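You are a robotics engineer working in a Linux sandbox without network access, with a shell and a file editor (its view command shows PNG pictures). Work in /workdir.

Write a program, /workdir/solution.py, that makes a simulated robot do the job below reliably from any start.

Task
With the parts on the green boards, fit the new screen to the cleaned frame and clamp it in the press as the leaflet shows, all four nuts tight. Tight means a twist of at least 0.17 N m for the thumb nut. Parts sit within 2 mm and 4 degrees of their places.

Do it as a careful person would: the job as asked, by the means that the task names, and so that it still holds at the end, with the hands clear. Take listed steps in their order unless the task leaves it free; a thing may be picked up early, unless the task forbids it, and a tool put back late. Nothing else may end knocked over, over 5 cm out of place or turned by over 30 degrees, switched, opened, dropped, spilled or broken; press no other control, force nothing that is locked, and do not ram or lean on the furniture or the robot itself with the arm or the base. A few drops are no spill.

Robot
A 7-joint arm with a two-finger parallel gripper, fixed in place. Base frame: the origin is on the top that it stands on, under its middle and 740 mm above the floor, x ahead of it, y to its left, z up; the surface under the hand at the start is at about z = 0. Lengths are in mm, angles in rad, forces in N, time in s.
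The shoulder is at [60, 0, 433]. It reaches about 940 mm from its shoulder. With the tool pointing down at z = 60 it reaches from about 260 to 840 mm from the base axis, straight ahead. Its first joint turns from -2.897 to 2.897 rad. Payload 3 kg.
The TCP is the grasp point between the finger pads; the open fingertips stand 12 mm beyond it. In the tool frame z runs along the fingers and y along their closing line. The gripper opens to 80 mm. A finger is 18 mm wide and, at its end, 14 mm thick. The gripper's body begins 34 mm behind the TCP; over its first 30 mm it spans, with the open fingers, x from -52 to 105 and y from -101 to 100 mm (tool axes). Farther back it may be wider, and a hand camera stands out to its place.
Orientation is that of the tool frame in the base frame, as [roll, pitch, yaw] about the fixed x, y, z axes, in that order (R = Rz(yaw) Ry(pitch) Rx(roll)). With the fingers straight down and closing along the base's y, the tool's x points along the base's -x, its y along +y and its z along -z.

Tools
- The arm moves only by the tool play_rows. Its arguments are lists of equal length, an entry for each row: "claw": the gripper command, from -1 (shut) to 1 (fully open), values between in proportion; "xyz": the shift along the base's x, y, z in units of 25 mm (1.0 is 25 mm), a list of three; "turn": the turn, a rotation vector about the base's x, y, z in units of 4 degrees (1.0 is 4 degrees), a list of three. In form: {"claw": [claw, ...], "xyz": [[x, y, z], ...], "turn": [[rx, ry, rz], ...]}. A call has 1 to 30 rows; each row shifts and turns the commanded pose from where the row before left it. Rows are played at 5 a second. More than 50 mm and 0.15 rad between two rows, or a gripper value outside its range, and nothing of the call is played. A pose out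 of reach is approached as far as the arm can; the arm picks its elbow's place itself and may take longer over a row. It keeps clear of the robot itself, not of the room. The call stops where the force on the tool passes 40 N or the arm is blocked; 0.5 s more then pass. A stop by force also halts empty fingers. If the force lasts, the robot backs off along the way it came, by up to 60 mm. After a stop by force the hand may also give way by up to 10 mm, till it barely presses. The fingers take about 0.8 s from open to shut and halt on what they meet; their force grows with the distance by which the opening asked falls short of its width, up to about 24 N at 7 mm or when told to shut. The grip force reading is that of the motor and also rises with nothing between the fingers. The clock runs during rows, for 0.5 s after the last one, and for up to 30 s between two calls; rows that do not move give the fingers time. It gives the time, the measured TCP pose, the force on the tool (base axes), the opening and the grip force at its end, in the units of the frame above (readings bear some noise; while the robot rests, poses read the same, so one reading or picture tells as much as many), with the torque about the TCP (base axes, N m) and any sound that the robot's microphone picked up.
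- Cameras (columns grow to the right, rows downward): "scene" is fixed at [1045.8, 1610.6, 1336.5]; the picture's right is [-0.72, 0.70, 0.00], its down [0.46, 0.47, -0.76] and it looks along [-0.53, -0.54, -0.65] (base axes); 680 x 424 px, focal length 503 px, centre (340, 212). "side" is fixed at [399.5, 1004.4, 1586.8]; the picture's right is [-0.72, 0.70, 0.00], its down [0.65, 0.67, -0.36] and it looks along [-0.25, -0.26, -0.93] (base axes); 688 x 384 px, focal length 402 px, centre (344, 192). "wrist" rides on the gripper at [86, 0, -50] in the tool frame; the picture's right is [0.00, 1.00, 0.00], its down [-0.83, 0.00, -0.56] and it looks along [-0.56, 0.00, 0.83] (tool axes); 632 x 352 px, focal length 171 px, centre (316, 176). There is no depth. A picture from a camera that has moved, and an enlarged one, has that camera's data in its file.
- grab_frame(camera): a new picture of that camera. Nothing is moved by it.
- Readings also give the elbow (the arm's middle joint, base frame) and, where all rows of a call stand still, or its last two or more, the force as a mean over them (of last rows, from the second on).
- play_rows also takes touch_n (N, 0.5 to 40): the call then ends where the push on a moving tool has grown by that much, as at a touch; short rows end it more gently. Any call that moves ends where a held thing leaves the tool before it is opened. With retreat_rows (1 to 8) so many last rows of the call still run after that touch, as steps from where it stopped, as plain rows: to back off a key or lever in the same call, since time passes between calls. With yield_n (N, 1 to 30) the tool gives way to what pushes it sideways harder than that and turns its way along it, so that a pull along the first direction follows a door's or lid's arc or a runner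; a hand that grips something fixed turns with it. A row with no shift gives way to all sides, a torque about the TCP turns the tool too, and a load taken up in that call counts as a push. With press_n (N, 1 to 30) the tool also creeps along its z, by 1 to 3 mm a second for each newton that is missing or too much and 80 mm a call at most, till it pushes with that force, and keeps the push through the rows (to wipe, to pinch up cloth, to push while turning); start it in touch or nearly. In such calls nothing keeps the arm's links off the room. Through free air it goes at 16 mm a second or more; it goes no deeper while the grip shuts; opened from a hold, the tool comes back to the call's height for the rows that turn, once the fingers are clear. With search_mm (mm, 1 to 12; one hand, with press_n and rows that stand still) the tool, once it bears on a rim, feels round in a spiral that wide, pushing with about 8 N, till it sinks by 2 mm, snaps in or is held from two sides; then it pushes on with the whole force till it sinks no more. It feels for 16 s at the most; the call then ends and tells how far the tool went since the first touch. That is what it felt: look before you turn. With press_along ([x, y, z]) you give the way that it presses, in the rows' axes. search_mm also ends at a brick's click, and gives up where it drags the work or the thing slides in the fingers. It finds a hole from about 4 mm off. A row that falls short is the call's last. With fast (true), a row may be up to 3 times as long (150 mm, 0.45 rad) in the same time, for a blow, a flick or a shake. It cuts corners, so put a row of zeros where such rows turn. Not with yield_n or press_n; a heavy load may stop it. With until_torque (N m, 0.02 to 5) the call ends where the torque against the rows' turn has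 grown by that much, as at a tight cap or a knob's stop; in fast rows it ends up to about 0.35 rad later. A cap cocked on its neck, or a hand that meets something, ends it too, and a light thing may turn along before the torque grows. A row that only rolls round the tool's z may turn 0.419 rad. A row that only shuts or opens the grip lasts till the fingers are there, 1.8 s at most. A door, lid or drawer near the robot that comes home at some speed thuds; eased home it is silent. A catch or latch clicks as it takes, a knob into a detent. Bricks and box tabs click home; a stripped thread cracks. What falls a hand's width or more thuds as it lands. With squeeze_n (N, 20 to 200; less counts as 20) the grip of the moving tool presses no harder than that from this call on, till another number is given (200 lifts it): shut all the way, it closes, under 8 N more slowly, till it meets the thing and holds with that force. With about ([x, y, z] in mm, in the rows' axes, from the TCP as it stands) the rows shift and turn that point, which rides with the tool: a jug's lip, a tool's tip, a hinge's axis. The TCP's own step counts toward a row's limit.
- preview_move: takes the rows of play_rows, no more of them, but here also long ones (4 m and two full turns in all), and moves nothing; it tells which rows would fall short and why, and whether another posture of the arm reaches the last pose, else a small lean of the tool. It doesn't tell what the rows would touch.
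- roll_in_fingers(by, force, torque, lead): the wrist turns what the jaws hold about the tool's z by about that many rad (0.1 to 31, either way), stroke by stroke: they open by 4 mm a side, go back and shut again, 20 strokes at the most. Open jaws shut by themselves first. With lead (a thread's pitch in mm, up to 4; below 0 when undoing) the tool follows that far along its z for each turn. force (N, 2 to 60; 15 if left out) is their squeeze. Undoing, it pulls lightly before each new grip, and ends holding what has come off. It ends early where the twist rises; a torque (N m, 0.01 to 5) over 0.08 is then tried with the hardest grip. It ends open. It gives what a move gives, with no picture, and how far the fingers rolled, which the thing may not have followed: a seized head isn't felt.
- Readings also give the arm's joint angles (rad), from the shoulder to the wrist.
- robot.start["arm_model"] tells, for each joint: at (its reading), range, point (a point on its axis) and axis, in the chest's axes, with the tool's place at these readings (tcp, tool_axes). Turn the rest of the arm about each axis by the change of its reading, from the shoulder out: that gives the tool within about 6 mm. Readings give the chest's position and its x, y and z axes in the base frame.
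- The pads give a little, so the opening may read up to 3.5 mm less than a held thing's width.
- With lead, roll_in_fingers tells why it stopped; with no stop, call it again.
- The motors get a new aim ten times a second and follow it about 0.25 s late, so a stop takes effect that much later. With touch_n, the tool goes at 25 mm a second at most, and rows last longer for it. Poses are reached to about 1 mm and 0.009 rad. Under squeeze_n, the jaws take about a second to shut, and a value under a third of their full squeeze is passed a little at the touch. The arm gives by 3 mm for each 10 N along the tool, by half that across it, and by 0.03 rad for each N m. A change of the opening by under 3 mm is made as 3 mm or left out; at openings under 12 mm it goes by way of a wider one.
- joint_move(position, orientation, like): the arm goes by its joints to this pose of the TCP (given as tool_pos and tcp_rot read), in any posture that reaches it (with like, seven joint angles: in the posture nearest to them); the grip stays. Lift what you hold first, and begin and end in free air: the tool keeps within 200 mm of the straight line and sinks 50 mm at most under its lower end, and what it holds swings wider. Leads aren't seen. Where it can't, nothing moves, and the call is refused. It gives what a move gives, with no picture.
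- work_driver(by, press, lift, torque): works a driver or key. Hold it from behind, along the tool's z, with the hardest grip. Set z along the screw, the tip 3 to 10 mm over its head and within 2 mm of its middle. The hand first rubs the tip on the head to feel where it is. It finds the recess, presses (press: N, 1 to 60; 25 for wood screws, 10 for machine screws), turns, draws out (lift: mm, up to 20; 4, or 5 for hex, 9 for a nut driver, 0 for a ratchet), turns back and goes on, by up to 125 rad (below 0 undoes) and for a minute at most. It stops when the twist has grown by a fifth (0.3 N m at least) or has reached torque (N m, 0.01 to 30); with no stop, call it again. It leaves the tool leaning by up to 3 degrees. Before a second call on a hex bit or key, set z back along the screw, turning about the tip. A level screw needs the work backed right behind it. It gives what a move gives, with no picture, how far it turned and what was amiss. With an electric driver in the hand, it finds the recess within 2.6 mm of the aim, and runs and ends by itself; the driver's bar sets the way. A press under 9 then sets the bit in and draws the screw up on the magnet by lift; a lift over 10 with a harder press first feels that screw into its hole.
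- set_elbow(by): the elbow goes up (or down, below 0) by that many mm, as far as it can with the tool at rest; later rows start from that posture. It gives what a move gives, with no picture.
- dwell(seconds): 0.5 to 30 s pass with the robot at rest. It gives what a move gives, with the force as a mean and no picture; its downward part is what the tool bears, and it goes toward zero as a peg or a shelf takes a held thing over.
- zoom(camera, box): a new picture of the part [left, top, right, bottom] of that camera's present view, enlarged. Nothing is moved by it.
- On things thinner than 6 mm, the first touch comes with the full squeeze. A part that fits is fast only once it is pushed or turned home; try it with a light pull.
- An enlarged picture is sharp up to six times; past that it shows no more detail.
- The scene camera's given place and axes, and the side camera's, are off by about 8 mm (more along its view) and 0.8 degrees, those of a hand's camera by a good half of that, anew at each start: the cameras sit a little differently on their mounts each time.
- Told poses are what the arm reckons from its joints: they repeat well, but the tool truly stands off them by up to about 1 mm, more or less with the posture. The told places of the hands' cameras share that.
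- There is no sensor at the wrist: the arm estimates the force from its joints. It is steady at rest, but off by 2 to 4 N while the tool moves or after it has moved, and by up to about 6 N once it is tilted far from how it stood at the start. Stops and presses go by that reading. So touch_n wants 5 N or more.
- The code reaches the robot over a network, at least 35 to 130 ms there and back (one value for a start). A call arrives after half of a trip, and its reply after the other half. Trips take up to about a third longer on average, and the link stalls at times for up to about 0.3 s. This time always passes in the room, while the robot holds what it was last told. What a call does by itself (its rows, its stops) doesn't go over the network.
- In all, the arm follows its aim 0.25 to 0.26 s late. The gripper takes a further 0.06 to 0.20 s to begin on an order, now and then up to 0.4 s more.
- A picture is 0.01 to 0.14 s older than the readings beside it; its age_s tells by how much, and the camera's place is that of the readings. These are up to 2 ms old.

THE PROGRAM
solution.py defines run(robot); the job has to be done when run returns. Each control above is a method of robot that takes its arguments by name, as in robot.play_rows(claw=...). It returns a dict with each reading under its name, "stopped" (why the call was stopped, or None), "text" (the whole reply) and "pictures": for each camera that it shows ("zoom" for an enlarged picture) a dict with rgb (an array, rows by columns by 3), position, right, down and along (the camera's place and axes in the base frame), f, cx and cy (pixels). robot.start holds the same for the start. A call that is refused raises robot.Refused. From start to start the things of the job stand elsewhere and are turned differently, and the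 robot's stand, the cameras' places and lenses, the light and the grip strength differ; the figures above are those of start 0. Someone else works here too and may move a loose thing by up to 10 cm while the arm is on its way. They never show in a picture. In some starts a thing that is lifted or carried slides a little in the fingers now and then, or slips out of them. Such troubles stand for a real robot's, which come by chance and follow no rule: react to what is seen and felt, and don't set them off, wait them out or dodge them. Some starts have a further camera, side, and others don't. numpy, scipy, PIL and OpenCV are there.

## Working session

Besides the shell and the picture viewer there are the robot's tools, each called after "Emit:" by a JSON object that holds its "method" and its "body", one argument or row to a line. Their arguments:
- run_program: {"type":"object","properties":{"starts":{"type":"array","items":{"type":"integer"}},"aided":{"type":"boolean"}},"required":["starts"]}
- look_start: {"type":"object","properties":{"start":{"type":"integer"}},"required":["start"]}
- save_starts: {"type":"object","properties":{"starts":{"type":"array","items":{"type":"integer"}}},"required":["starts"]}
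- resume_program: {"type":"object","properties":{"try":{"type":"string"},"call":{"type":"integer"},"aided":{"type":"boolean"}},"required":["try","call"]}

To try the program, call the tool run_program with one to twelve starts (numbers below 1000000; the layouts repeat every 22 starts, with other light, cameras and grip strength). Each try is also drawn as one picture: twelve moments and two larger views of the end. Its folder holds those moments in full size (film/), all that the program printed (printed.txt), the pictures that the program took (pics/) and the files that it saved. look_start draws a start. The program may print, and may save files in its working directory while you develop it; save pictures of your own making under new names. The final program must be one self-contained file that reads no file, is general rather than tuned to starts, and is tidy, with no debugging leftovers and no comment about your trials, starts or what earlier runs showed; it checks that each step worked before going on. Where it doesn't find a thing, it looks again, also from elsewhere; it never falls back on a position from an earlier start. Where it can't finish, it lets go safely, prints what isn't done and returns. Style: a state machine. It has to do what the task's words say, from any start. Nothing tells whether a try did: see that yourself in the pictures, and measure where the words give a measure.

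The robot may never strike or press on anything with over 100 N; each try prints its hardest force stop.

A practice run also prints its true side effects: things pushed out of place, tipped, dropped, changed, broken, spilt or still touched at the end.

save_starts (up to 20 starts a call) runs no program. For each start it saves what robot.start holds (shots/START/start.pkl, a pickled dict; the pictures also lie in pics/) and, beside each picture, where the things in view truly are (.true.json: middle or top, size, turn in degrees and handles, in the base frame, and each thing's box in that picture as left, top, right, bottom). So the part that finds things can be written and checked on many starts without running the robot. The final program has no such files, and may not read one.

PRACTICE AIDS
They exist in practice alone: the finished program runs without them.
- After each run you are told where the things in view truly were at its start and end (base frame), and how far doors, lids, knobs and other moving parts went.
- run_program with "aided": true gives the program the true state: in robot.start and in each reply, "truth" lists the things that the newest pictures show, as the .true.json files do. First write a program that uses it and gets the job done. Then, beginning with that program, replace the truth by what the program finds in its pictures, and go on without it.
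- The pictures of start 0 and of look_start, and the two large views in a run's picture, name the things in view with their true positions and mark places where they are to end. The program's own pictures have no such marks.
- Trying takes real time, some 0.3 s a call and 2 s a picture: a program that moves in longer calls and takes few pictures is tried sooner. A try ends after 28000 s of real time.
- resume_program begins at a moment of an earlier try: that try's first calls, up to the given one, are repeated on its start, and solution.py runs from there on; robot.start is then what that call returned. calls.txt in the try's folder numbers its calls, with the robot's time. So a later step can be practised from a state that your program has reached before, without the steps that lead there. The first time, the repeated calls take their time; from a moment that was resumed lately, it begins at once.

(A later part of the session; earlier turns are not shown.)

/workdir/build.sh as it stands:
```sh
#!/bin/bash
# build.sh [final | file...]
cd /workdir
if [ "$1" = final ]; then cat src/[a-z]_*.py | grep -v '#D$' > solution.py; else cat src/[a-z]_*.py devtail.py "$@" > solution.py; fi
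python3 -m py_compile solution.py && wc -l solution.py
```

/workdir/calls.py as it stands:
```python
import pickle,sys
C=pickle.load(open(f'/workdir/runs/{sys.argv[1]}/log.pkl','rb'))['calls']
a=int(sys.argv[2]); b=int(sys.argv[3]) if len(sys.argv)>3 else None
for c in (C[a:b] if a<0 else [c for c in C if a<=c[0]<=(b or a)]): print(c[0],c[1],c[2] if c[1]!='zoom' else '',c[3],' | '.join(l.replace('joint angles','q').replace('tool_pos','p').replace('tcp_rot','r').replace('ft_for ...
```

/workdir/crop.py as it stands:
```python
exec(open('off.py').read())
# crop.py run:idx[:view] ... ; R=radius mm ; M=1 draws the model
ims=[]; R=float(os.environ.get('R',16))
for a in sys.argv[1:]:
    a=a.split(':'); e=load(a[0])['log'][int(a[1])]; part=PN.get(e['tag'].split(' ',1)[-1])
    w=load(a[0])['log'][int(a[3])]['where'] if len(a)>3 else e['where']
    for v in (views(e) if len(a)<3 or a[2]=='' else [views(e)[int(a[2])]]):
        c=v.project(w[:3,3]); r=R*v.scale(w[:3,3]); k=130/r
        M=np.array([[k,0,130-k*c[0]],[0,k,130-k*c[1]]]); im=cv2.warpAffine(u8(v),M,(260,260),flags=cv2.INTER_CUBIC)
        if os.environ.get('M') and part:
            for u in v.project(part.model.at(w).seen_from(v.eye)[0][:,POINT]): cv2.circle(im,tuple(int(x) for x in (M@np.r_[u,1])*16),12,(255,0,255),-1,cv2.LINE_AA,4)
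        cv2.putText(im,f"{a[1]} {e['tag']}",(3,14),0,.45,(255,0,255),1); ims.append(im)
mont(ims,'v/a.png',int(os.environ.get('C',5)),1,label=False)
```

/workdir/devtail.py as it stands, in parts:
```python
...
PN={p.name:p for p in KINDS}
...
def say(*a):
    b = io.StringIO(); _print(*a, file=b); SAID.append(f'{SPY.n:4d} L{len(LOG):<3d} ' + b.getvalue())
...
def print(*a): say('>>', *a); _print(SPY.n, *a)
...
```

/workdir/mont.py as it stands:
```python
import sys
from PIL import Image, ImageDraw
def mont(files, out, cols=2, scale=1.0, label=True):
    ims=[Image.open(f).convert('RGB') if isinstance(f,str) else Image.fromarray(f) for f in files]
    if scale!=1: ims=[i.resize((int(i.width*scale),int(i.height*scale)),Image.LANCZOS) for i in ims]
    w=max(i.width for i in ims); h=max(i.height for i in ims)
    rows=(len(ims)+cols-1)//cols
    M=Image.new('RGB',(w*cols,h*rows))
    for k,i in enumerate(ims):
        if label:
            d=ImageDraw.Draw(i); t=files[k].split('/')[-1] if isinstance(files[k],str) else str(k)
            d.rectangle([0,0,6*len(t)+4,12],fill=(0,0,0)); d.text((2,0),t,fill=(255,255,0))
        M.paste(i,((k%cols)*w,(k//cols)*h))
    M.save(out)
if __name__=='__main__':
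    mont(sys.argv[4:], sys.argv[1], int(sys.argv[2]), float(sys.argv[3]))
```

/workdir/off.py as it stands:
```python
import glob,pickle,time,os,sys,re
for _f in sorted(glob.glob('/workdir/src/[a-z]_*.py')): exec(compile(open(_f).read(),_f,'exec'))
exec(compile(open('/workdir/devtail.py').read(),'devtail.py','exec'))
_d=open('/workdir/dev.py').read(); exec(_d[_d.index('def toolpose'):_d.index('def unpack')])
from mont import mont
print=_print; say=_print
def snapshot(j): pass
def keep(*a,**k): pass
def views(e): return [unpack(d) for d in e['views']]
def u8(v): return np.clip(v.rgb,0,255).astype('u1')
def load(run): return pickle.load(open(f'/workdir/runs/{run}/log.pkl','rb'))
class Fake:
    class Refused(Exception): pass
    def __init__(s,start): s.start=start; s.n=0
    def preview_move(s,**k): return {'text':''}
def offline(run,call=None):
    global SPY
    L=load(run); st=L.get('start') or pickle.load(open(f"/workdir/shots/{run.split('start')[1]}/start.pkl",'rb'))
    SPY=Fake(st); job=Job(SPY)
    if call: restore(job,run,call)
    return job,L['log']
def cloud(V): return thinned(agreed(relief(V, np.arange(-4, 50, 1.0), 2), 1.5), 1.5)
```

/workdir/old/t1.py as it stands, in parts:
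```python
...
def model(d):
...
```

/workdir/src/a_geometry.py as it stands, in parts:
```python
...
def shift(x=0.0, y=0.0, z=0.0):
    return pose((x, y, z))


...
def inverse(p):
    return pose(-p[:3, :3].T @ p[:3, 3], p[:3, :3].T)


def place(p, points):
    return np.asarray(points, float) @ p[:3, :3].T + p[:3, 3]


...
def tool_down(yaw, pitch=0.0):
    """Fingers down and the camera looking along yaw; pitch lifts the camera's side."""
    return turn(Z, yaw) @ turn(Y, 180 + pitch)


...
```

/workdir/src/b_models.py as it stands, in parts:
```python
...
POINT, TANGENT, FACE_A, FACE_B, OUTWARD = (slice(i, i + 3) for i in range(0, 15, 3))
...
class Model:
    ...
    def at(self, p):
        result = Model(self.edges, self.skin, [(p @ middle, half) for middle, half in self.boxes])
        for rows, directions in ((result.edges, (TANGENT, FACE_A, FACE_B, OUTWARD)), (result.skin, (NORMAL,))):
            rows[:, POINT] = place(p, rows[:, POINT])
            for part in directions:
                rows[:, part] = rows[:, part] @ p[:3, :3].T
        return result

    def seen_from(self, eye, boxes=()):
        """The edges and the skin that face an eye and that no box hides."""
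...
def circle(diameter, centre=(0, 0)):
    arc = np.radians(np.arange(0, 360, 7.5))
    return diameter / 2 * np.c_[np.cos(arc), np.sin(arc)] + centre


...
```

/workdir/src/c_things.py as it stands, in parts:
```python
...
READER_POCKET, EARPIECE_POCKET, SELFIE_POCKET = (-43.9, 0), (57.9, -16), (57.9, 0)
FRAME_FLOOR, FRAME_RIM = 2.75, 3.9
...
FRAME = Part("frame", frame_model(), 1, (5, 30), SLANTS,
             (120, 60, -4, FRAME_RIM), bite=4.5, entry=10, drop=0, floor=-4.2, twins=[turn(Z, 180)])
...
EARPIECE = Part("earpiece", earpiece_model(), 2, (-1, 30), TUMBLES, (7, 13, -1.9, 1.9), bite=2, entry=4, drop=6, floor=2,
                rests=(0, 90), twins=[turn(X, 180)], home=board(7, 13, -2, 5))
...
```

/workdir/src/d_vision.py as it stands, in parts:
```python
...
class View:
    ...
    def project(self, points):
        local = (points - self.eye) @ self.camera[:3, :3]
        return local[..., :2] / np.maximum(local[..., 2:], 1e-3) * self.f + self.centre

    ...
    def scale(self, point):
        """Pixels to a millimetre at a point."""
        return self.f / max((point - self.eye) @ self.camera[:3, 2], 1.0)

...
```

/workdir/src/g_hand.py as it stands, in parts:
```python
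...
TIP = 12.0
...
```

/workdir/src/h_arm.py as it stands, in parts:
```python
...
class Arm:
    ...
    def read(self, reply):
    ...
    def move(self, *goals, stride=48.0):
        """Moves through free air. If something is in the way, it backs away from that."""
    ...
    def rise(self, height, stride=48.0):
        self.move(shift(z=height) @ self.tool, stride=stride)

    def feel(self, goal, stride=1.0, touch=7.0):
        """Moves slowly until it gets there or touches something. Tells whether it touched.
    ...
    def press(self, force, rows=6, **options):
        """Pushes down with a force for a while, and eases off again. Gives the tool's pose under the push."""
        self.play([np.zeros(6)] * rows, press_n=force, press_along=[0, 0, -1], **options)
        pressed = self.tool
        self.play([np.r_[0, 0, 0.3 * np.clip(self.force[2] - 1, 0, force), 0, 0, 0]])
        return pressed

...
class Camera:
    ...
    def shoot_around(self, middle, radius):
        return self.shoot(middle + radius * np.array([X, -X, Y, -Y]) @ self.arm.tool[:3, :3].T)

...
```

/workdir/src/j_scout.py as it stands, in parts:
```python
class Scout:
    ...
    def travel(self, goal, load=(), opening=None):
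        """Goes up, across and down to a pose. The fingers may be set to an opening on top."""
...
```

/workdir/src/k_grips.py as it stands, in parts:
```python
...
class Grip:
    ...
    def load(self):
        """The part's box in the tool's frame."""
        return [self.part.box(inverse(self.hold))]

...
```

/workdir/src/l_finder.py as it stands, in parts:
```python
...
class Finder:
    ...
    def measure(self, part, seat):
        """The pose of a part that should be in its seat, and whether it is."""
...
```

```bash
cd /workdir && W=200 ./S 026_start5 0 560 | head -120; cat runs/026_start5/printed.txt | tail; ls start0/pics
```

```text
  45 L1   survey 16
  62 L1   press [495.0 148.8  12.4] 44.993519617242455
  62 L1   STEP 0 plate park
  62 L1   leads plate [0.6, 0.57, 0.53, 0.43, 0.43, 0.35, 0.3]
  69 L1   examine plate [706.8 312.3  24.2] -> [706.7 313.0  29.7] tilt 0 belief 0.63 T[,0.3,-1.0,,0.3] t1 y0
  69 L2   plan plate cost 0.0 w 22 gap 4 [ 0.0 -0.0 11.2] lean 0 0
  70 L2     spot [130.0 239.3 -12.4] tilt 0
  74 L2     pre [ 0.2 -0.4 -0.2] belief 0.55 T[,0.3,-1.0,,0.3] t1 y0
  76 L3     at [ 0.0 -0.5  0.2] [0.2 1.0 1.2]
  77 L3     shut 21.2 [0.5 1.0 1.2]
  83 L3     down 0.7 [-0.4  0.5  1.0]
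 102 L4   around [706.7 313.0  29.7] 8
 102 L4   STEP 0 end stop 
 102 L4   leads end stop [1.33, 1.33, 0.47, 0.47, 0.43, 0.41, 0.38]
 114 L4   examine end stop [ 399.7 -108.7   15.2] -> [ 400.3 -107.4   14.6] tilt 3 belief 0.78 T[-0.3,,0.4,-0.6] t3 y0
 114 L5   plan end stop cost 0.3 w 50 gap 4 [-0.0  0.0 13.5] lean 3 0
 119 L5     pre [ 0.1 -0.0 -0.1] belief 0.21 T[-0.3,,0.4,-0.6] t3 y0
 121 L6     at [-0.3 -0.1 -0.0] [ 0.6  1.6 -0.2]
 122 L6     shut 49.0 [ 0.5  1.7 -0.1]
 127 L6     hand [-0.2 -0.0 -0.2  0.0 -1.4  0.0] belief 0.25 loose [-0.0 -0.4 -1.6] T[,0.2,-0.4,,0.0] t1 y0
 130 L7     above [-0.1 -0.2  8.4  0.2  0.0  0.2] least 0.0
 132 L7     down False [ 0.2 -0.2 -0.0  0.0 -0.1  0.0] [-1.3  1.1  3.3]
 145 L7   check end stop [ 0.3 -0.3  0.1 -0.0  0.1  0.1] belief 0.84 T[,0.3,-0.5,,0.1] t0 y0
 145 L8   STEP 1 end stop 
 145 L8   leads end stop [1.33, 0.47, 0.47, 0.43, 0.41, 0.38, 0.36]
 152 L8   examine end stop [362.1 152.7   8.5] -> [363.4 153.2   9.2] tilt 0 belief 0.85 T[,0.6,-0.2,-0.2] t0 y0
 152 L9   plan end stop cost 1.6 w 50 gap 4 [-0.0  0.0 16.3] lean 0 0
 157 L9     pre [ 0.2 -0.1  0.2] belief 0.24 T[,0.6,-0.2,-0.2] t0 y0
 161 L10    at [-0.2  0.5  0.1] [ 0.2  0.6 -0.3]
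 162 L10    shut 48.8 [ 0.2  0.5 -0.2]
 167 L10    hand [ 0.0 -0.0  0.1 -0.1 -1.0  0.1] belief 0.23 loose [-0.4  0.4 -1.3] T[-0.1,-0.2,-0.5] t1 y0
 169 L11    above [-0.1  0.2  8.6 -0.1 -0.0  0.1] least 0.0
 170 L11    down False [-0.2  0.1  0.3  0.2  0.1  0.1] [-0.7 -0.3  3.3]
 182 L11  check end stop [-0.3  0.2  0.7  0.1  2.1  0.0] belief 0.65 T[-0.4,-0.2,,0.1] t0 y0
 182 L12  STEP 2 frame 
 182 L12  leads frame [0.73, 0.66, 0.46, 0.43, 0.4, 0.38, 0.37]
 189 L12  examine frame [628.7 413.0  16.9] -> [627.6 414.4  17.2] tilt 0 belief 0.77 T[,0.4,-0.4,-0.2] t0 y-179
 189 L13  plan frame cost 0.2 w 60 gap 4 [-0.0  0.0 12.3] lean 0 0
 194 L13    pre [ 0.2  0.1 -0.1] belief 0.64 T[,0.4,-0.4,-0.2] t0 y-179
 198 L14    at [ 0.1 -0.2  0.3] [-0.6  0.7  1.2]
 199 L14    shut 59.2 [-0.6  0.6  1.5]
 204 L14    hand [ 0.3  0.0 -0.5 -0.1  0.1  0.4] belief 0.65 loose [ 0.5 -0.7  0.2] T[,0.4,,0.2,-0.8] t0 y-179
 216 L15    above [-0.7  0.3 11.7 -0.0  0.2 -0.2] least 0.0
 218 L15    down False [ 0.1  0.2 -0.0 -0.0 -0.0 -0.2] [-0.1  0.2  1.6]
 228 L15  check frame [-0.2  0.0  0.5 -0.1 -0.0 -0.1] belief 0.70 T[-0.0,,0.2,-0.7] t0 y-179
 228 L16  STEP 3 fingerprint reader 
 228 L16  leads fingerprint reader [0.54, 0.41, 0.36, 0.34, 0.34, 0.31, 0.3]
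 235 L16  examine fingerprint reader [390.1 197.3   2.0] -> [390.4 197.9   2.3] tilt 0 belief 0.54 T[,0.6,,0.1,-0.3] t0 y0
 235 L17  plan fingerprint reader cost 1.5 w 12 gap 4 [-0.0  0.0 11.8] lean 0 0
 240 L17    pre [0.4 0.2 0.0] belief 0.38 T[,0.6,,0.1,-0.3] t0 y0
 248 L18    at [ 0.1 -0.8  0.4] [-1.0  0.2  1.7]
 249 L18    shut 10.6 [-0.2  0.5  2.2]
 254 L18    hand [ 0.2 -0.0  0.2 -0.0  0.5  0.0] belief 0.50 loose [-0.4  0.6  1.4] T[-0.0,,0.1,-0.5] t0 y0
 262 L19    above [ 0.2  0.1  5.3 -0.3 -0.2 -0.3] least 1.7
 263 L19    down False [ 0.5  0.7  0.9  0.1 -0.2  0.2] [-0.6  1.5  0.5]
 273 L19  check fingerprint reader [ 0.8  0.3 -1.3 -1.1 -4.3  0.3] belief 0.34 T[,0.2,,0.3,-1.0] t0 y0
 273 L20  STEP 4 earpiece 
 273 L20  leads earpiece [0.43, 0.29, 0.23, 0.23, 0.18, 0.17, 0.17]
 281 L20  examine earpiece [258.4  56.3  12.5] -> [258.1  57.4  14.9] tilt 0 belief 0.73 T[-0.1,-0.4,,0.1] t0 y0
 281 L21  plan earpiece cost 3.9 w 7 gap 4 [-0.0 -1.7 12.2] lean 8 8
 287 L21    pre [-0.5  0.7 -0.0] belief 0.72 T[-0.1,-0.4,,0.1] t0 y0
 290 L22    at [ 0.4  0.2 -0.2] [ 0.4  0.2 -0.1]
 291 L22    shut 5.6 [0.4 0.0 0.0]
 297 L22    hand [-0.5 -0.1 -0.6 -0.0  0.6  0.0] belief 0.16 loose [-0.9 -0.9 -2.1] T[,0.0,-0.1,,1.1] t2 y0
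 309 L23    above [ 0.9 -1.1  7.8 -0.2 -0.0 -0.2] least 6.0
 310 L23    down False [ 0.1 -0.0  5.7  0.3 -0.0 -0.2] [-0.2 -0.1  2.8]
 320 L23  check earpiece [ 0.2  0.5 -0.2  1.7  3.5  0.2] belief 0.26 T[-1.2,-0.2,-0.0] t35 y0
 320 L24  STEP 5 selfie camera 
 320 L24  leads selfie camera [1.28, 1.23, 0.93, 0.41, 0.27, 0.26, 0.2]
 329 L24  examine selfie camera [303.3 -36.2  17.5] -> [303.3 -35.8  18.0] tilt 0 belief 0.42 
 329 L25  leads selfie camera [1.23, 0.93, 0.41, 0.27, 0.26, 0.2, 0.19]
 336 L25  examine selfie camera [360.8 -53.7  17.5] -> [360.5 -53.7  18.2] tilt 0 belief 0.43 
 351 L27  around [303.3 -36.2   0.0] 7
 351 L27  leads selfie camera [1.35, 1.21, 1.11, 1.03, 1.02, 1.0, 0.99]
 359 L27  examine selfie camera [303.6 -35.4  16.7] -> [303.3 -35.8  18.2] tilt 0 belief 0.42 
 359 L28  leads selfie camera [1.21, 1.11, 1.03, 1.02, 1.0, 0.99, 0.97]
 366 L28  examine selfie camera [361.1 -53.8  16.2] -> [360.5 -53.4  17.9] tilt 0 belief 0.42 
 366 L29  leads selfie camera [1.11, 1.03, 1.02, 1.0, 0.99, 0.97, 0.96]
 373 L29  examine selfie camera [ 227.6 -160.0   10.9] -> [ 233.6 -167.1   14.3] tilt 176 belief 0.21 
 392 L31  around [360.8 -53.7   0.0] 9
 392 L31  leads selfie camera [1.34, 1.22, 1.13, 1.03, 1.02, 1.0, 0.99]
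 400 L31  examine selfie camera [360.9 -53.9  16.7] -> [360.6 -53.5  18.2] tilt 0 belief 0.43 
 400 L32  leads selfie camera [1.22, 1.13, 1.03, 1.02, 1.0, 0.99, 0.97]
 409 L32  examine selfie camera [303.5 -36.0  18.8] -> [303.2 -35.9  18.4] tilt 0 belief 0.41 
 409 L33  leads selfie camera [1.13, 1.03, 1.02, 1.0, 0.99, 0.97, 0.96]
 417 L33  examine selfie camera [504.6  39.8  13.0] -> [503.7  39.8  13.4] tilt 0 belief 0.41 
 449 L35  survey 15
 449 L35  leads selfie camera [1.03, 1.02, 1.0, 0.99, 0.97, 0.97, 0.96]
 459 L35  examine selfie camera [ 221.2 -163.9    6.2] -> [ 230.7 -155.8   11.5] tilt 90 belief 0.25 
 468 L36  examine selfie camera [ 230.7 -155.8   11.5] -> [ 224.8 -158.3    5.2] tilt 88 belief 0.23 
 468 L37  leads selfie camera [1.02, 1.0, 0.99, 0.97, 0.97, 0.96, 0.95]
 475 L37  examine selfie camera [293.7  92.5  16.2] -> [293.6  92.9  14.6] tilt 0 belief 0.56 T[-0.6,,0.1,,0.4] t0 y0
 475 L38  plan selfie camera cost 1.6 w 9 gap 4 [-2.0  0.0 11.8] lean 0 0
 481 L38    pre [ 0.1 -0.3  0.1] belief 0.30 T[-0.6,,0.1,,0.4] t0 y0
 487 L39    at [ 0.1 -0.2  0.6] [0.1 0.4 0.3]
 488 L39    shut 7.6 [0.1 0.2 0.0]
 493 L39    hand [-0.3 -0.2 -0.4 -0.0 -0.2  0.0] belief 0.16 loose [ 0.1 -0.9 -2.5] T[,0.1,-0.4,,1.6] t6 y0
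 497 L40    above [ 0.0 -0.3  5.6 -0.3  0.0 -0.1] least 3.9
 498 L40    down False [-0.1 -0.3  2.7  0.2 -0.3  0.4] [0.1 0.3 0.9]
 508 L40  check selfie camera [-0.2  0.1 -1.2  2.4  2.1 -0.3] belief 0.30 T[,0.1,-0.6,-1.7] t0 y0
 508 L41  STEP 6 screen 
 508 L41  leads screen [0.9, 0.51, 0.51, 0.47, 0.43, 0.42, 0.39]
 515 L41  examine screen [672.7 345.0  10.0] -> [669.3 347.8  15.7] tilt 0 belief 0.55 T[,0.7,,0.2,-1.7] t0 y-179
 515 L42  plan screen cost 2.7 w 57 gap 4 [-20.0   0.0  11.4] lean 0 0
 520 L42    pre [-0.0  0.1 -0.0] belief 0.36 T[,0.7,,0.2,-1.7] t0 y-179
 526 L43    at [-0.7  0.0 -0.4] [-0.2 -0.7  0.6]
 527 L43    shut 0.0 [-0.1  0.2  1.0]
 527 L43  >> Trouble: the fingers didn't shut on the screen
 527 L43    in state pick
 538 L43  examine screen [669.3 347.8  15.7] -> [671.0 347.9  14.1] tilt 0 belief 0.76 T[-0.0,-0.9,-0.1] t0 y-179
 538 L44  plan screen cost 7.1 w 57 gap 4 [ 1.6  0.0 11.5] lean 8 8
 543 L44    pre [0.1 0.1 0.1] belief 0.82 T[-0.0,-0.9,-0.1] t0 y-179
 546 L45    at [ 0.4 -0.4  0.1] [1.0 0.1 0.6]
 547 L45    shut 55.6 [ 0.5  0.1 -0.4]
 552 L45    hand [-0.2 -0.0 -0.2 -0.2  0.4 -0.1] belief 0.69 loose [-0.2 -0.2  0.4] T[-0.2,,0.0,-0.9] t0 y-179
527 Trouble: the fingers didn't shut on the screen
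1028 The screen is fitted and clamped.
calls 1028 cpu 664 t 2012.4
000_scene.json
000_scene.png
000_side.json
000_side.png
000_wrist.json
000_wrist.png
```

View /workdir/runs/026_start5/film.png

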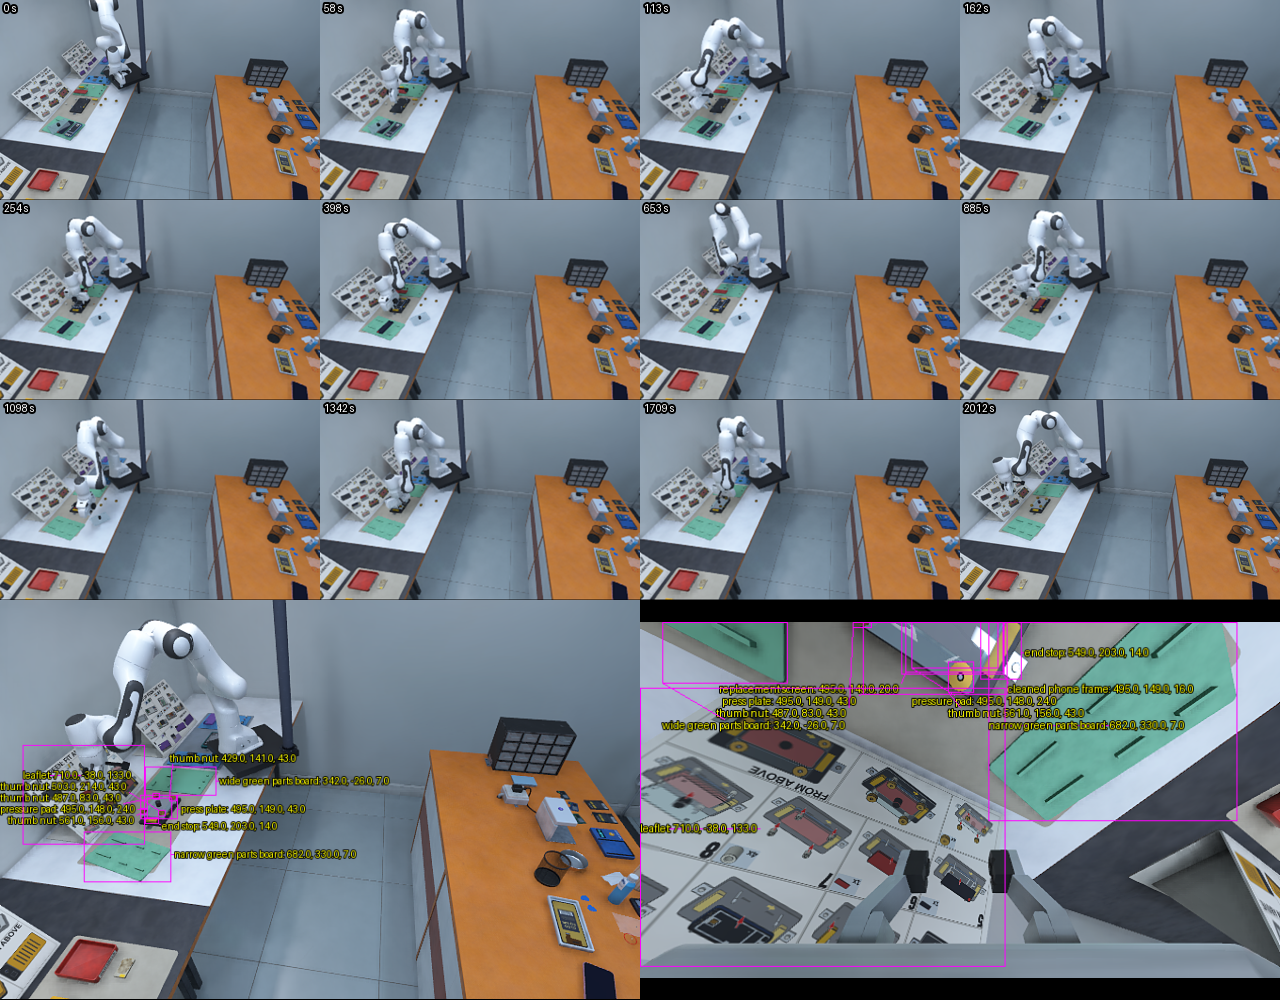

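```bash
cd /workdir && R=22 C=6 python3 crop.py 026_start5:16 026_start5:20 026_start5:37 026_start5:19 026_start5:23 026_start5:40
```

```text
(no output)
```

View /workdir/v/a.png

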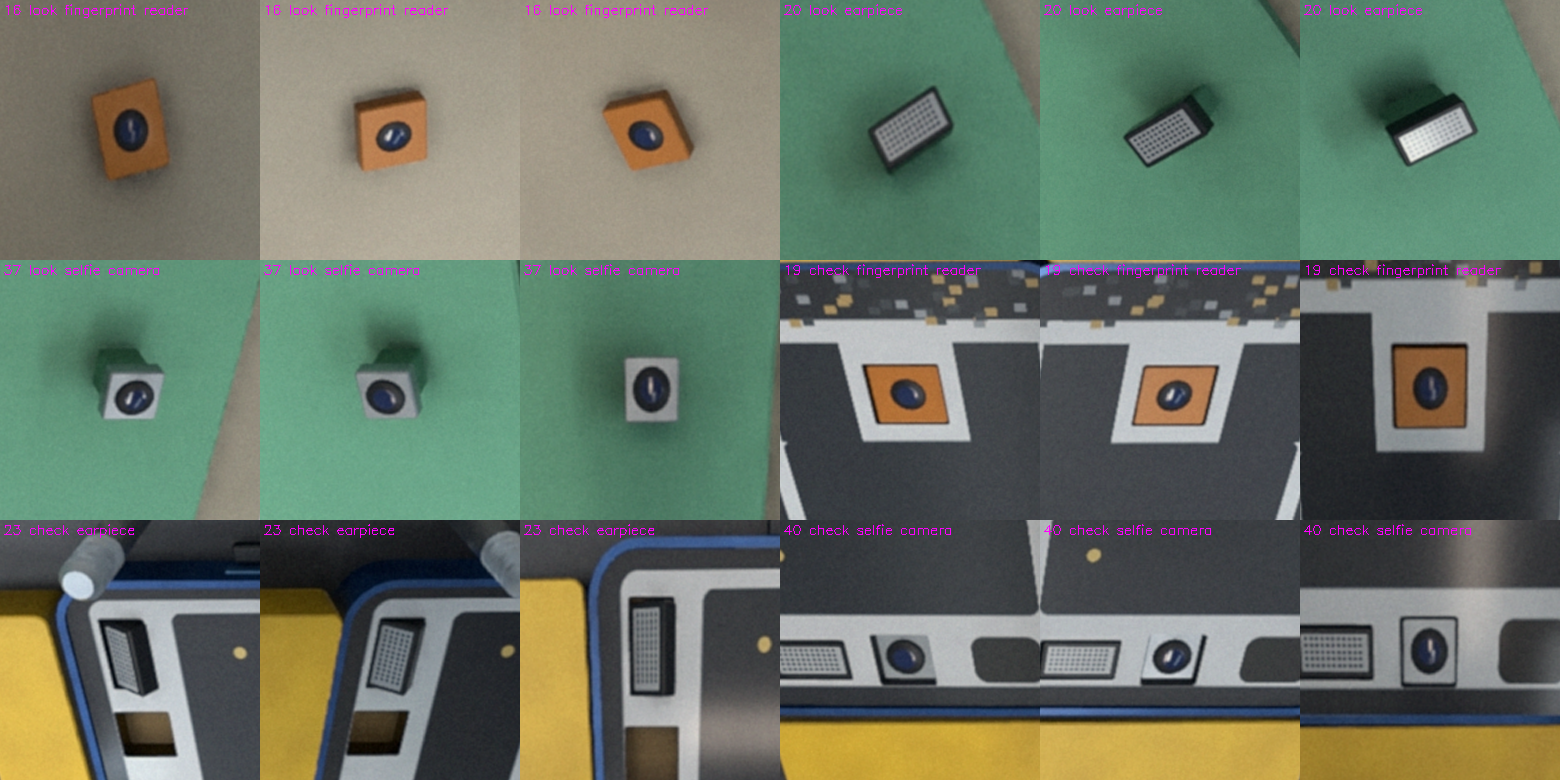

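```bash
cd /workdir && head -c 1500 runs/026_start5/calls.txt; echo; sed -n 298,312p runs/026_start5/calls.txt | cut -c1-260; python3 calls.py 026_start5 297 311 | cut -c1-200
```

```text
1 0.1 s zoom
2 1.9 s play_rows
3 4.3 s joint_move
4 4.3 s zoom
5 4.7 s zoom
6 9.6 s play_rows
7 9.7 s zoom
8 10.6 s play_rows
9 10.7 s zoom
10 12.1 s play_rows
11 12.2 s zoom
12 13.8 s play_rows
13 13.9 s zoom
14 15.3 s play_rows
15 15.3 s zoom
16 17.1 s play_rows
17 17.1 s zoom
18 18.5 s play_rows
19 18.6 s zoom
20 20.0 s play_rows
21 20.1 s zoom
22 21.1 s play_rows
23 21.1 s zoom
24 22.9 s play_rows
25 23.0 s zoom
26 25.4 s play_rows
27 25.4 s zoom
28 27.0 s play_rows
29 27.1 s zoom
30 29.3 s play_rows
31 29.3 s zoom
32 31.0 s play_rows
33 31.2 s zoom
34 33.5 s play_rows
35 33.6 s zoom
36 35.2 s play_rows
37 35.2 s zoom
38 38.9 s play_rows
39 38.9 s zoom
40 40.0 s play_rows
41 40.1 s zoom
42 41.3 s play_rows
43 41.4 s zoom
44 42.6 s play_rows
45 42.6 s zoom
46 51.7 s preview_move
47 54.5 s play_rows
48 54.5 s zoom
49 56.0 s play_rows
50 56.1 s zoom
51 57.5 s play_rows
52 57.6 s zoom
53 58.8 s play_rows
54 58.9 s zoom
55 60.0 s play_rows
56 60.4 s preview_move
57 62.6 s play_rows
58 62.7 s zoom
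59 64.9 s play_rows
60 65.0 s zoom
61 66.6 s play_rows
62 66.6 s zoom
63 69.8 s preview_move
64 72.8 s play_rows
65 72.9 s zoom
66 74.3 s play_rows
67 74.4 s zoom
68 76.6 s play_rows
69 76.6 s zoom
70 79.4 s preview_move
71 83.4 s play_rows
72 84.8 s play_rows
73 85.5 s play_rows
74 85.6 s zoom
75 86.4 s play_rows
76 89.6 s play_rows
77 90.8 s play_rows
78 92.1 s play_rows
79 93.0 s play_rows
80 95.3 s play_rows
81 98.1 s play_rows
82 101.1 s play_rows
83 102.7 s play_rows
84 103.7 s 
298 394.4 s play_rows
299 395.2 s play_rows
300 395.9 s play_rows
301 396.7 s play_rows
302 397.5 s play_rows
303 398.3 s play_rows
304 399.2 s play_rows
305 400.0 s play_rows
306 400.8 s play_rows
307 401.6 s play_rows
308 402.4 s play_rows
309 403.1 s play_rows
310 404.7 s play_rows
311 405.7 s play_rows
312 406.7 s play_rows
297 zoom  0 
298 play_rows {} 1 t: 394.4 | p: [548.4, 176.8, 37.7] | r: [-3.136, 0.155, -0.787] | F: [0.7, 1.9, 0.0] | opening: 5.6 | finger_force: 41.1 | q: [0.075, 0.78, 0.215, 2.15, -0.052, 0.298, -2.068]
299 play_rows {} 1 t: 395.2 | p: [549.5, 176.1, 37.8] | r: [3.138, 0.153, -0.789] | F: [0.6, 0.9, 0.0] | opening: 5.6 | finger_force: 40.8 | q: [0.082, 0.782, 0.209, 2.143, -0.056, 0.311, -2.063]
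300 play_rows {} 1 t: 395.9 | p: [549.4, 176.3, 36.6] | r: [3.138, 0.153, -0.789] | F: [0.7, 1.1, -0.2] | opening: 5.6 | finger_force: 40.9 | q: [0.082, 0.785, 0.208, 2.142, -0.056, 0.309, -2.063]
301 play_rows {} 1 t: 396.7 | p: [548.5, 176.8, 37.5] | r: [-3.134, 0.147, -0.787] | F: [0.0, 0.6, -0.1] | opening: 5.6 | finger_force: 40.7 | q: [0.086, 0.778, 0.208, 2.154, -0.058, 0.29, -2.059]
302 play_rows {} 1 t: 397.5 | p: [549.4, 176.3, 37.4] | r: [3.138, 0.154, -0.789] | F: [0.5, 0.9, 0.0] | opening: 5.6 | finger_force: 40.8 | q: [0.08, 0.782, 0.209, 2.143, -0.056, 0.311, -2.063]
303 play_rows {} 1 t: 398.3 | p: [548.3, 176.7, 36.5] | r: [3.138, 0.154, -0.789] | F: [1.3, 0.6, 0.9] | opening: 5.6 | finger_force: 41.0 | q: [0.084, 0.784, 0.208, 2.143, -0.058, 0.307, -2.061]
304 play_rows {} 1 t: 399.2 | p: [549.1, 175.5, 37.9] | r: [-3.136, 0.145, -0.779] | F: [0.7, 0.4, -0.3] | opening: 5.6 | finger_force: 40.7 | q: [0.082, 0.778, 0.208, 2.152, -0.063, 0.295, -2.065]
305 play_rows {} 1 t: 400.0 | p: [548.4, 176.8, 37.2] | r: [-3.14, 0.155, -0.791] | F: [0.9, 1.0, 0.4] | opening: 5.6 | finger_force: 40.8 | q: [0.077, 0.784, 0.213, 2.147, -0.056, 0.302, -2.061]
306 play_rows {} 1 t: 400.8 | p: [549.8, 176.6, 36.6] | r: [3.138, 0.148, -0.785] | F: [0.1, 0.8, 0.8] | opening: 5.6 | finger_force: 40.7 | q: [0.087, 0.784, 0.204, 2.142, -0.063, 0.307, -2.058]
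307 play_rows {} 1 t: 401.6 | p: [548.4, 176.3, 37.6] | r: [3.138, 0.148, -0.785] | F: [-0.2, 1.2, 1.2] | opening: 5.6 | finger_force: 41.3 | q: [0.086, 0.78, 0.206, 2.149, -0.063, 0.305, -2.058]
308 play_rows {} 1 t: 402.4 | p: [548.1, 176.4, 37.4] | r: [-3.137, 0.15, -0.784] | F: [0.0, 1.2, 1.4] | opening: 5.6 | finger_force: 40.7 | q: [0.079, 0.78, 0.211, 2.154, -0.061, 0.293, -2.063]
309 play_rows {} 1 t: 403.1 | p: [550.3, 176.2, 37.5] | r: [3.142, 0.148, -0.791] | F: [1.1, 0.5, 0.1] | opening: 5.6 | finger_force: 41.2 | q: [0.084, 0.782, 0.206, 2.143, -0.059, 0.304, -2.056]
310 play_rows {'touch_n': 6.0} 5 t: 404.7 | p: [549.1, 176.4, 35.4] | r: [3.142, 0.157, -0.79] | F: [-0.2, -0.1, 2.8] | opening: 5.6 | finger_force: 40.9 | q: [0.075, 0.789, 0.215, 2.143, -0.058, 0.30
311 play_rows {} 1 t: 405.7 | p: [548.3, 176.3, 35.3] | r: [-3.138, 0.156, -0.782] | F: [0.2, -0.9, 4.5] | mean force: [-0.07, -1.14, 4.55] | opening: 10.6 | finger_force: 0.0 | q: [0.073, 0.787, 0.21
```

```bash
cd /workdir && cat > exp.py <<'EOF'
RESUME=("026_start5",320)
def first(job):
    arm,sc,cam=job.arm,job.scout,job.camera
    fr=[w for p,w in sc.fitted if p is FRAME][0]
    seat=fr@shift(*EARPIECE_POCKET,FRAME_FLOOR)
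    def h(t): return place(inverse(seat),place(t,(0,0,TIP)))
    def pic(tag):
        keep(tag+' earpiece',[cam.shoot_around(seat[:3,3],25)],where=seat@shift(z=-2))
    tool=lambda x,y,z: seat@shift(x,y,z+TIP)@tool_down(-90)
    sc.travel(tool(-25,16,12),opening=0)
    arm.feel(tool(-25,16,-1),1,6); say('floor feel',h(arm.tool),arm.force)
    for f in (4,8,12): say('floor',f,h(arm.press(f)),h(arm.tool),arm.force)
    arm.move(tool(-25,16,12)); arm.move(tool(-7.5,0,12)); pic('a')
    arm.feel(tool(-7.5,0,1),1,6); say('feel',h(arm.tool),arm.force)
    for f in (4,7,10,15):
        say('press',f,h(arm.press(f,8)),h(arm.tool),arm.force)
        back=arm.tool; arm.rise(10); pic('b%d'%f); arm.feel(back,1,6)
    arm.rise(15)
    job.finder.measure(EARPIECE,seat@shift(z=-2))
    return None
EOF
./build.sh exp.py
```

```text
2091 solution.py
```

Emit:
{"method": "resume_program", "body": {
  "try": "026_start5",
  "call": 320,
  "aided": true
}}

```text
start 5: the program ran to its end; ended at 481 s after 45 calls; force stops 1, the hardest at 40 N; side effects: none; picture: runs/027_start5/film.png
truly, at the start (base frame, mm): cleaned phone frame middle [628.0, 414.0, 17.0], turned -147.0 degrees; earpiece middle [258.0, 57.0, 15.0], turned -135.0 degrees; replacement screen middle [670.0, 348.0, 14.0], turned -147.0 degrees; pressure pad middle [429.0, -40.0, 17.0], turned -45.0 degrees; press plate middle [707.0, 312.0, 30.0], turned -172.0 degrees; end stop middle [364.0, 153.0, 9.0], turned 46.0 degrees; end stop middle [400.0, -107.0, 14.0], turned 50.0 degrees; stop sleeve middle [303.0, -36.0, 13.0], turned -152.0 degrees; stop sleeve middle [361.0, -54.0, 13.0], turned 92.0 degrees; stop sleeve middle [504.0, 40.0, 8.0], turned 105.0 degrees; thumb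 nut middle [214.0, 284.0, 8.0], turned 83.0 degrees; thumb nut middle [201.0, -17.0, 13.0], turned 42.0 degrees; thumb nut middle [348.0, 255.0, 8.0], turned 90.0 degrees; thumb nut middle [281.0, 199.0, 8.0], turned -43.0 degrees
truly, at the end (base frame, mm): cleaned phone frame middle [496.0, 149.0, 16.0], turned -135.0 degrees; earpiece middle [548.0, 179.0, 17.0], turned -134.0 degrees; replacement screen middle [670.0, 348.0, 14.0], turned -147.0 degrees; pressure pad middle [429.0, -40.0, 17.0], turned -45.0 degrees; press plate middle [419.0, 409.0, 16.0], turned -179.0 degrees; end stop middle [549.0, 203.0, 14.0], turned 45.0 degrees; end stop middle [441.0, 94.0, 14.0], turned 45.0 degrees; stop sleeve middle [592.0, 59.0, 8.0], turned 108.0 degrees; stop sleeve middle [504.0, 40.0, 8.0], turned 105.0 degrees; thumb nut middle [348.0, 255.0, 8.0], turned 90.0 degrees; leaflet middle [710.0, -38.0, 133.0], turned -135.0 degrees; narrow green parts board middle [682.0, 330.0, 7.0], turned -147.0 degrees; wide green parts board middle [342.0, -26.0, 7.0], turned -135.0 degrees
calls 365 cpu 13 t 480.8
```

```bash
cd /workdir && ./S 027_start5; python3 calls.py 027_start5 321 345 | cut -c1-230; python3 -c "
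import pickle
for i,e in enumerate(pickle.load(open('runs/027_start5/log.pkl','rb'))['log']): print(i,e['tag'],[ (t['tilt']) for t in e['truth'] if t['name']=='earpiece'])"
```

```text
 326 L2   floor feel [-25.3  16.4  -0.9] [0.3 0.7 0.7]
 328 L2   floor 4 [-25.1  16.3  -0.9] [-25.2  16.3  -0.9] [0.7 0.6 0.5]
 330 L2   floor 8 [-25.0  16.2  -0.9] [-24.8  16.1  -0.9] [0.4 0.2 2.7]
 332 L2   floor 12 [-24.5  16.0  -0.8] [-24.5  16.0  -0.8] [0.1 0.8 3.1]
 336 L3   feel [-7.4 -0.2  1.9] [1.2 1.1 1.3]
 338 L3   press 4 [-7.1 -0.1 -1.2] [-7.2 -0.1 -1.1] [-0.2  1.1  0.0]
 343 L4   press 7 [-5.4 -0.3 -0.9] [-5.5 -0.3 -0.8] [-0.8  0.6  4.1]
 348 L5   press 10 [-5.4 -0.3 -1.0] [-5.3 -0.4 -0.9] [-0.5  1.5  2.5]
 353 L6     STOP play_rows stopped in row 1: the force on the tool passed its limit at 40 N (the readings are from after the stop); the commanded pose is now th
 353 L6   press 15 [-4.2 -0.6 -0.8] [-4.3 -0.7 -0.7] [ 0.4 -0.6  2.4]
 365 L7   check earpiece [ 1.4  0.4 -0.2 -2.3 -2.2 -0.0] belief 0.34 T[,0.8,,0.8,-1.0] t0 y1
321 grab_frame {'camera': 'wrist'} 0 taken
322 play_rows {} 24 t: 429.1 | p: [518.8, 173.1, 71.6] | r: [3.141, -0.002, 2.356] | F: [0.6, 0.3, 2.2] | opening: 10.6 | finger_force: 0.2 | q: [0.867, 0.695, -0.379, 2.269, 0.86, 0.321, 0.522]
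323 set_elbow {'by': 200} 0 t: 430.8 | p: [518.5, 172.2, 71.9] | r: [3.141, 0.0, 2.354] | F: [-0.7, 1.1, 0.7] | opening: 10.6 | finger_force: 0.0 | q: [0.405, 0.623, -0.03, 2.337, 0.094, 0.183, 1.073] | out of reach, approached as
324 play_rows {} 1 t: 431.7 | p: [519.1, 172.4, 72.1] | r: [3.141, -0.002, 2.354] | F: [-0.2, 1.2, 0.6] | mean force: [-0.32, 1.19, 0.62] | opening: 0.0 | finger_force: 31.8 | q: [0.405, 0.623, -0.028, 2.334, 0.098, 0.185, 1.072]
325 play_rows {} 1 t: 432.5 | p: [518.2, 172.2, 43.6] | r: [3.141, -0.002, 2.354] | F: [0.2, 0.3, 0.5] | opening: 0.0 | finger_force: 31.7 | q: [0.398, 0.707, -0.019, 2.299, 0.103, 0.14, 1.066]
326 play_rows {'touch_n': 6} 13 t: 435.7 | p: [517.7, 172.0, 31.1] | r: [3.141, -0.002, 2.354] | F: [0.3, 0.7, 0.7] | opening: 0.0 | finger_force: 31.5 | q: [0.394, 0.744, -0.016, 2.281, 0.105, 0.119, 1.065]
327 play_rows {'press_n': 4, 'press_along': [0, 0, -1]} 6 t: 437.5 | p: [517.9, 172.0, 31.1] | r: [3.141, 0.0, 2.354] | F: [-1.6, 0.3, 6.2] | mean force: [-0.95, 0.41, 4.39] | opening: 0.0 | finger_force: 32.1 | q: [0.394, 0.744, 
328 play_rows {} 1 t: 438.3 | p: [517.8, 172.0, 31.1] | r: [3.141, -0.002, 2.354] | F: [0.7, 0.6, 0.5] | opening: 0.0 | finger_force: 32.0 | q: [0.394, 0.744, -0.016, 2.281, 0.106, 0.119, 1.063]
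329 play_rows {'press_n': 8, 'press_along': [0, 0, -1]} 6 t: 440.1 | p: [518.0, 172.0, 31.1] | r: [3.141, 0.0, 2.354] | F: [-1.6, -0.2, 8.1] | mean force: [-1.68, -0.19, 7.77] | opening: 0.0 | finger_force: 31.7 | q: [0.394, 0.744
330 play_rows {} 1 t: 440.8 | p: [518.2, 172.1, 31.1] | r: [3.141, 0.0, 2.354] | F: [0.4, 0.2, 2.7] | opening: 0.0 | finger_force: 31.9 | q: [0.394, 0.744, -0.017, 2.279, 0.106, 0.119, 1.063]
331 play_rows {'press_n': 12, 'press_along': [0, 0, -1]} 6 t: 442.6 | p: [518.5, 172.2, 31.2] | r: [3.14, 0.0, 2.354] | F: [-1.0, -0.6, 12.3] | mean force: [-1.54, -0.61, 11.47] | opening: 0.0 | finger_force: 32.0 | q: [0.396, 0.7
332 play_rows {} 1 t: 443.4 | p: [518.5, 172.2, 31.2] | r: [-3.142, 0.0, 2.356] | F: [0.1, 0.8, 3.1] | opening: 0.0 | finger_force: 31.2 | q: [0.396, 0.744, -0.017, 2.279, 0.108, 0.119, 1.063]
333 play_rows {} 1 t: 444.2 | p: [517.4, 171.9, 42.5] | r: [3.142, -0.002, 2.354] | F: [-0.6, 0.9, 0.7] | opening: 0.0 | finger_force: 31.8 | q: [0.398, 0.709, -0.019, 2.3, 0.108, 0.134, 1.063]
334 play_rows {} 1 t: 444.9 | p: [542.0, 172.7, 44.3] | r: [-3.14, 0.006, 2.356] | F: [-0.1, 0.8, 0.5] | opening: 0.0 | finger_force: 32.2 | q: [0.398, 0.731, -0.035, 2.225, 0.101, 0.187, 1.058]
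335 zoom  0 
336 play_rows {'touch_n': 6} 12 t: 448.0 | p: [542.1, 172.9, 33.9] | r: [-3.14, -0.002, 2.356] | F: [1.2, 1.1, 1.3] | opening: 0.0 | finger_force: 32.1 | q: [0.387, 0.759, -0.024, 2.208, 0.105, 0.176, 1.051]
337 play_rows {'press_n': 4, 'press_along': [0, 0, -1]} 8 t: 450.2 | p: [542.2, 173.1, 30.8] | r: [3.141, -0.002, 2.356] | F: [-1.0, 1.1, 6.1] | mean force: [-0.48, 1.22, 3.05] | opening: 0.0 | finger_force: 32.1 | q: [0.386, 0.77
338 play_rows {} 1 t: 451.1 | p: [542.2, 173.1, 30.9] | r: [-3.14, -0.002, 2.356] | F: [-0.2, 1.1, 0.0] | opening: 0.0 | finger_force: 32.1 | q: [0.386, 0.768, -0.024, 2.203, 0.106, 0.175, 1.051]
339 play_rows {} 1 t: 451.8 | p: [541.5, 172.2, 41.2] | r: [-3.14, -0.002, 2.356] | F: [-0.1, 1.4, 0.2] | opening: 0.0 | finger_force: 31.8 | q: [0.387, 0.738, -0.028, 2.222, 0.106, 0.185, 1.049]
340 zoom  0 
341 play_rows {'touch_n': 6} 11 t: 454.7 | p: [542.8, 174.0, 31.4] | r: [-3.14, -0.002, 2.356] | F: [-0.3, 0.5, 0.8] | opening: 0.0 | finger_force: 31.3 | q: [0.389, 0.77, -0.026, 2.201, 0.108, 0.176, 1.051]
342 play_rows {'press_n': 7, 'press_along': [0, 0, -1]} 8 t: 456.9 | p: [543.6, 174.2, 31.1] | r: [3.141, 0.0, 2.356] | F: [-1.8, 1.6, 7.9] | mean force: [-1.87, 1.0, 6.91] | opening: 0.0 | finger_force: 31.8 | q: [0.389, 0.771, -
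343 play_rows {} 1 t: 457.6 | p: [543.5, 174.1, 31.2] | r: [-3.14, -0.002, 2.356] | F: [-0.8, 0.6, 4.1] | opening: 0.0 | finger_force: 31.1 | q: [0.389, 0.77, -0.026, 2.199, 0.108, 0.176, 1.049]
344 play_rows {} 1 t: 458.4 | p: [542.7, 173.8, 40.2] | r: [-3.14, -0.002, 2.356] | F: [0.8, 1.2, -0.1] | opening: 0.0 | finger_force: 31.7 | q: [0.391, 0.744, -0.028, 2.213, 0.108, 0.188, 1.049]
345 zoom  0 
0 survey [0]
1 around [0]
2 a earpiece [35]
3 b4 earpiece [0]
4 b7 earpiece [0]
5 b10 earpiece [0]
6 b15 earpiece [0]
7 check earpiece [0]
```

```bash
cd /workdir && cat > t.py <<'EOF'
exec(open('off.py').read())
L=load('026_start5')['log']; ims=[]
for i in (17,18,21,22,38,39):
    e=L[i]; v=views(e)[0]; part=PN[e['tag'].split(' ',1)[1]]; w=e['where']
    c=v.project(w[:3,3]); r=13*v.scale(w[:3,3]); k=220/r
    M=np.array([[k,0,220-k*c[0]],[0,k,220-k*c[1]]]); im=cv2.warpAffine(np.clip(255*(v.rgb/255)**0.6,0,255).astype('u1'),M,(440,440),flags=cv2.INTER_CUBIC)
    for u in v.project(part.model.at(w).seen_from(v.eye)[0][:,POINT]): cv2.circle(im,tuple(int(x) for x in (M@np.r_[u,1])*16),14,(255,0,255),-1,cv2.LINE_AA,4)
    ims.append(im)
mont(ims,'v/a.png',3,1,label=False)
EOF
python3 t.py
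```

```text
(no output)
```

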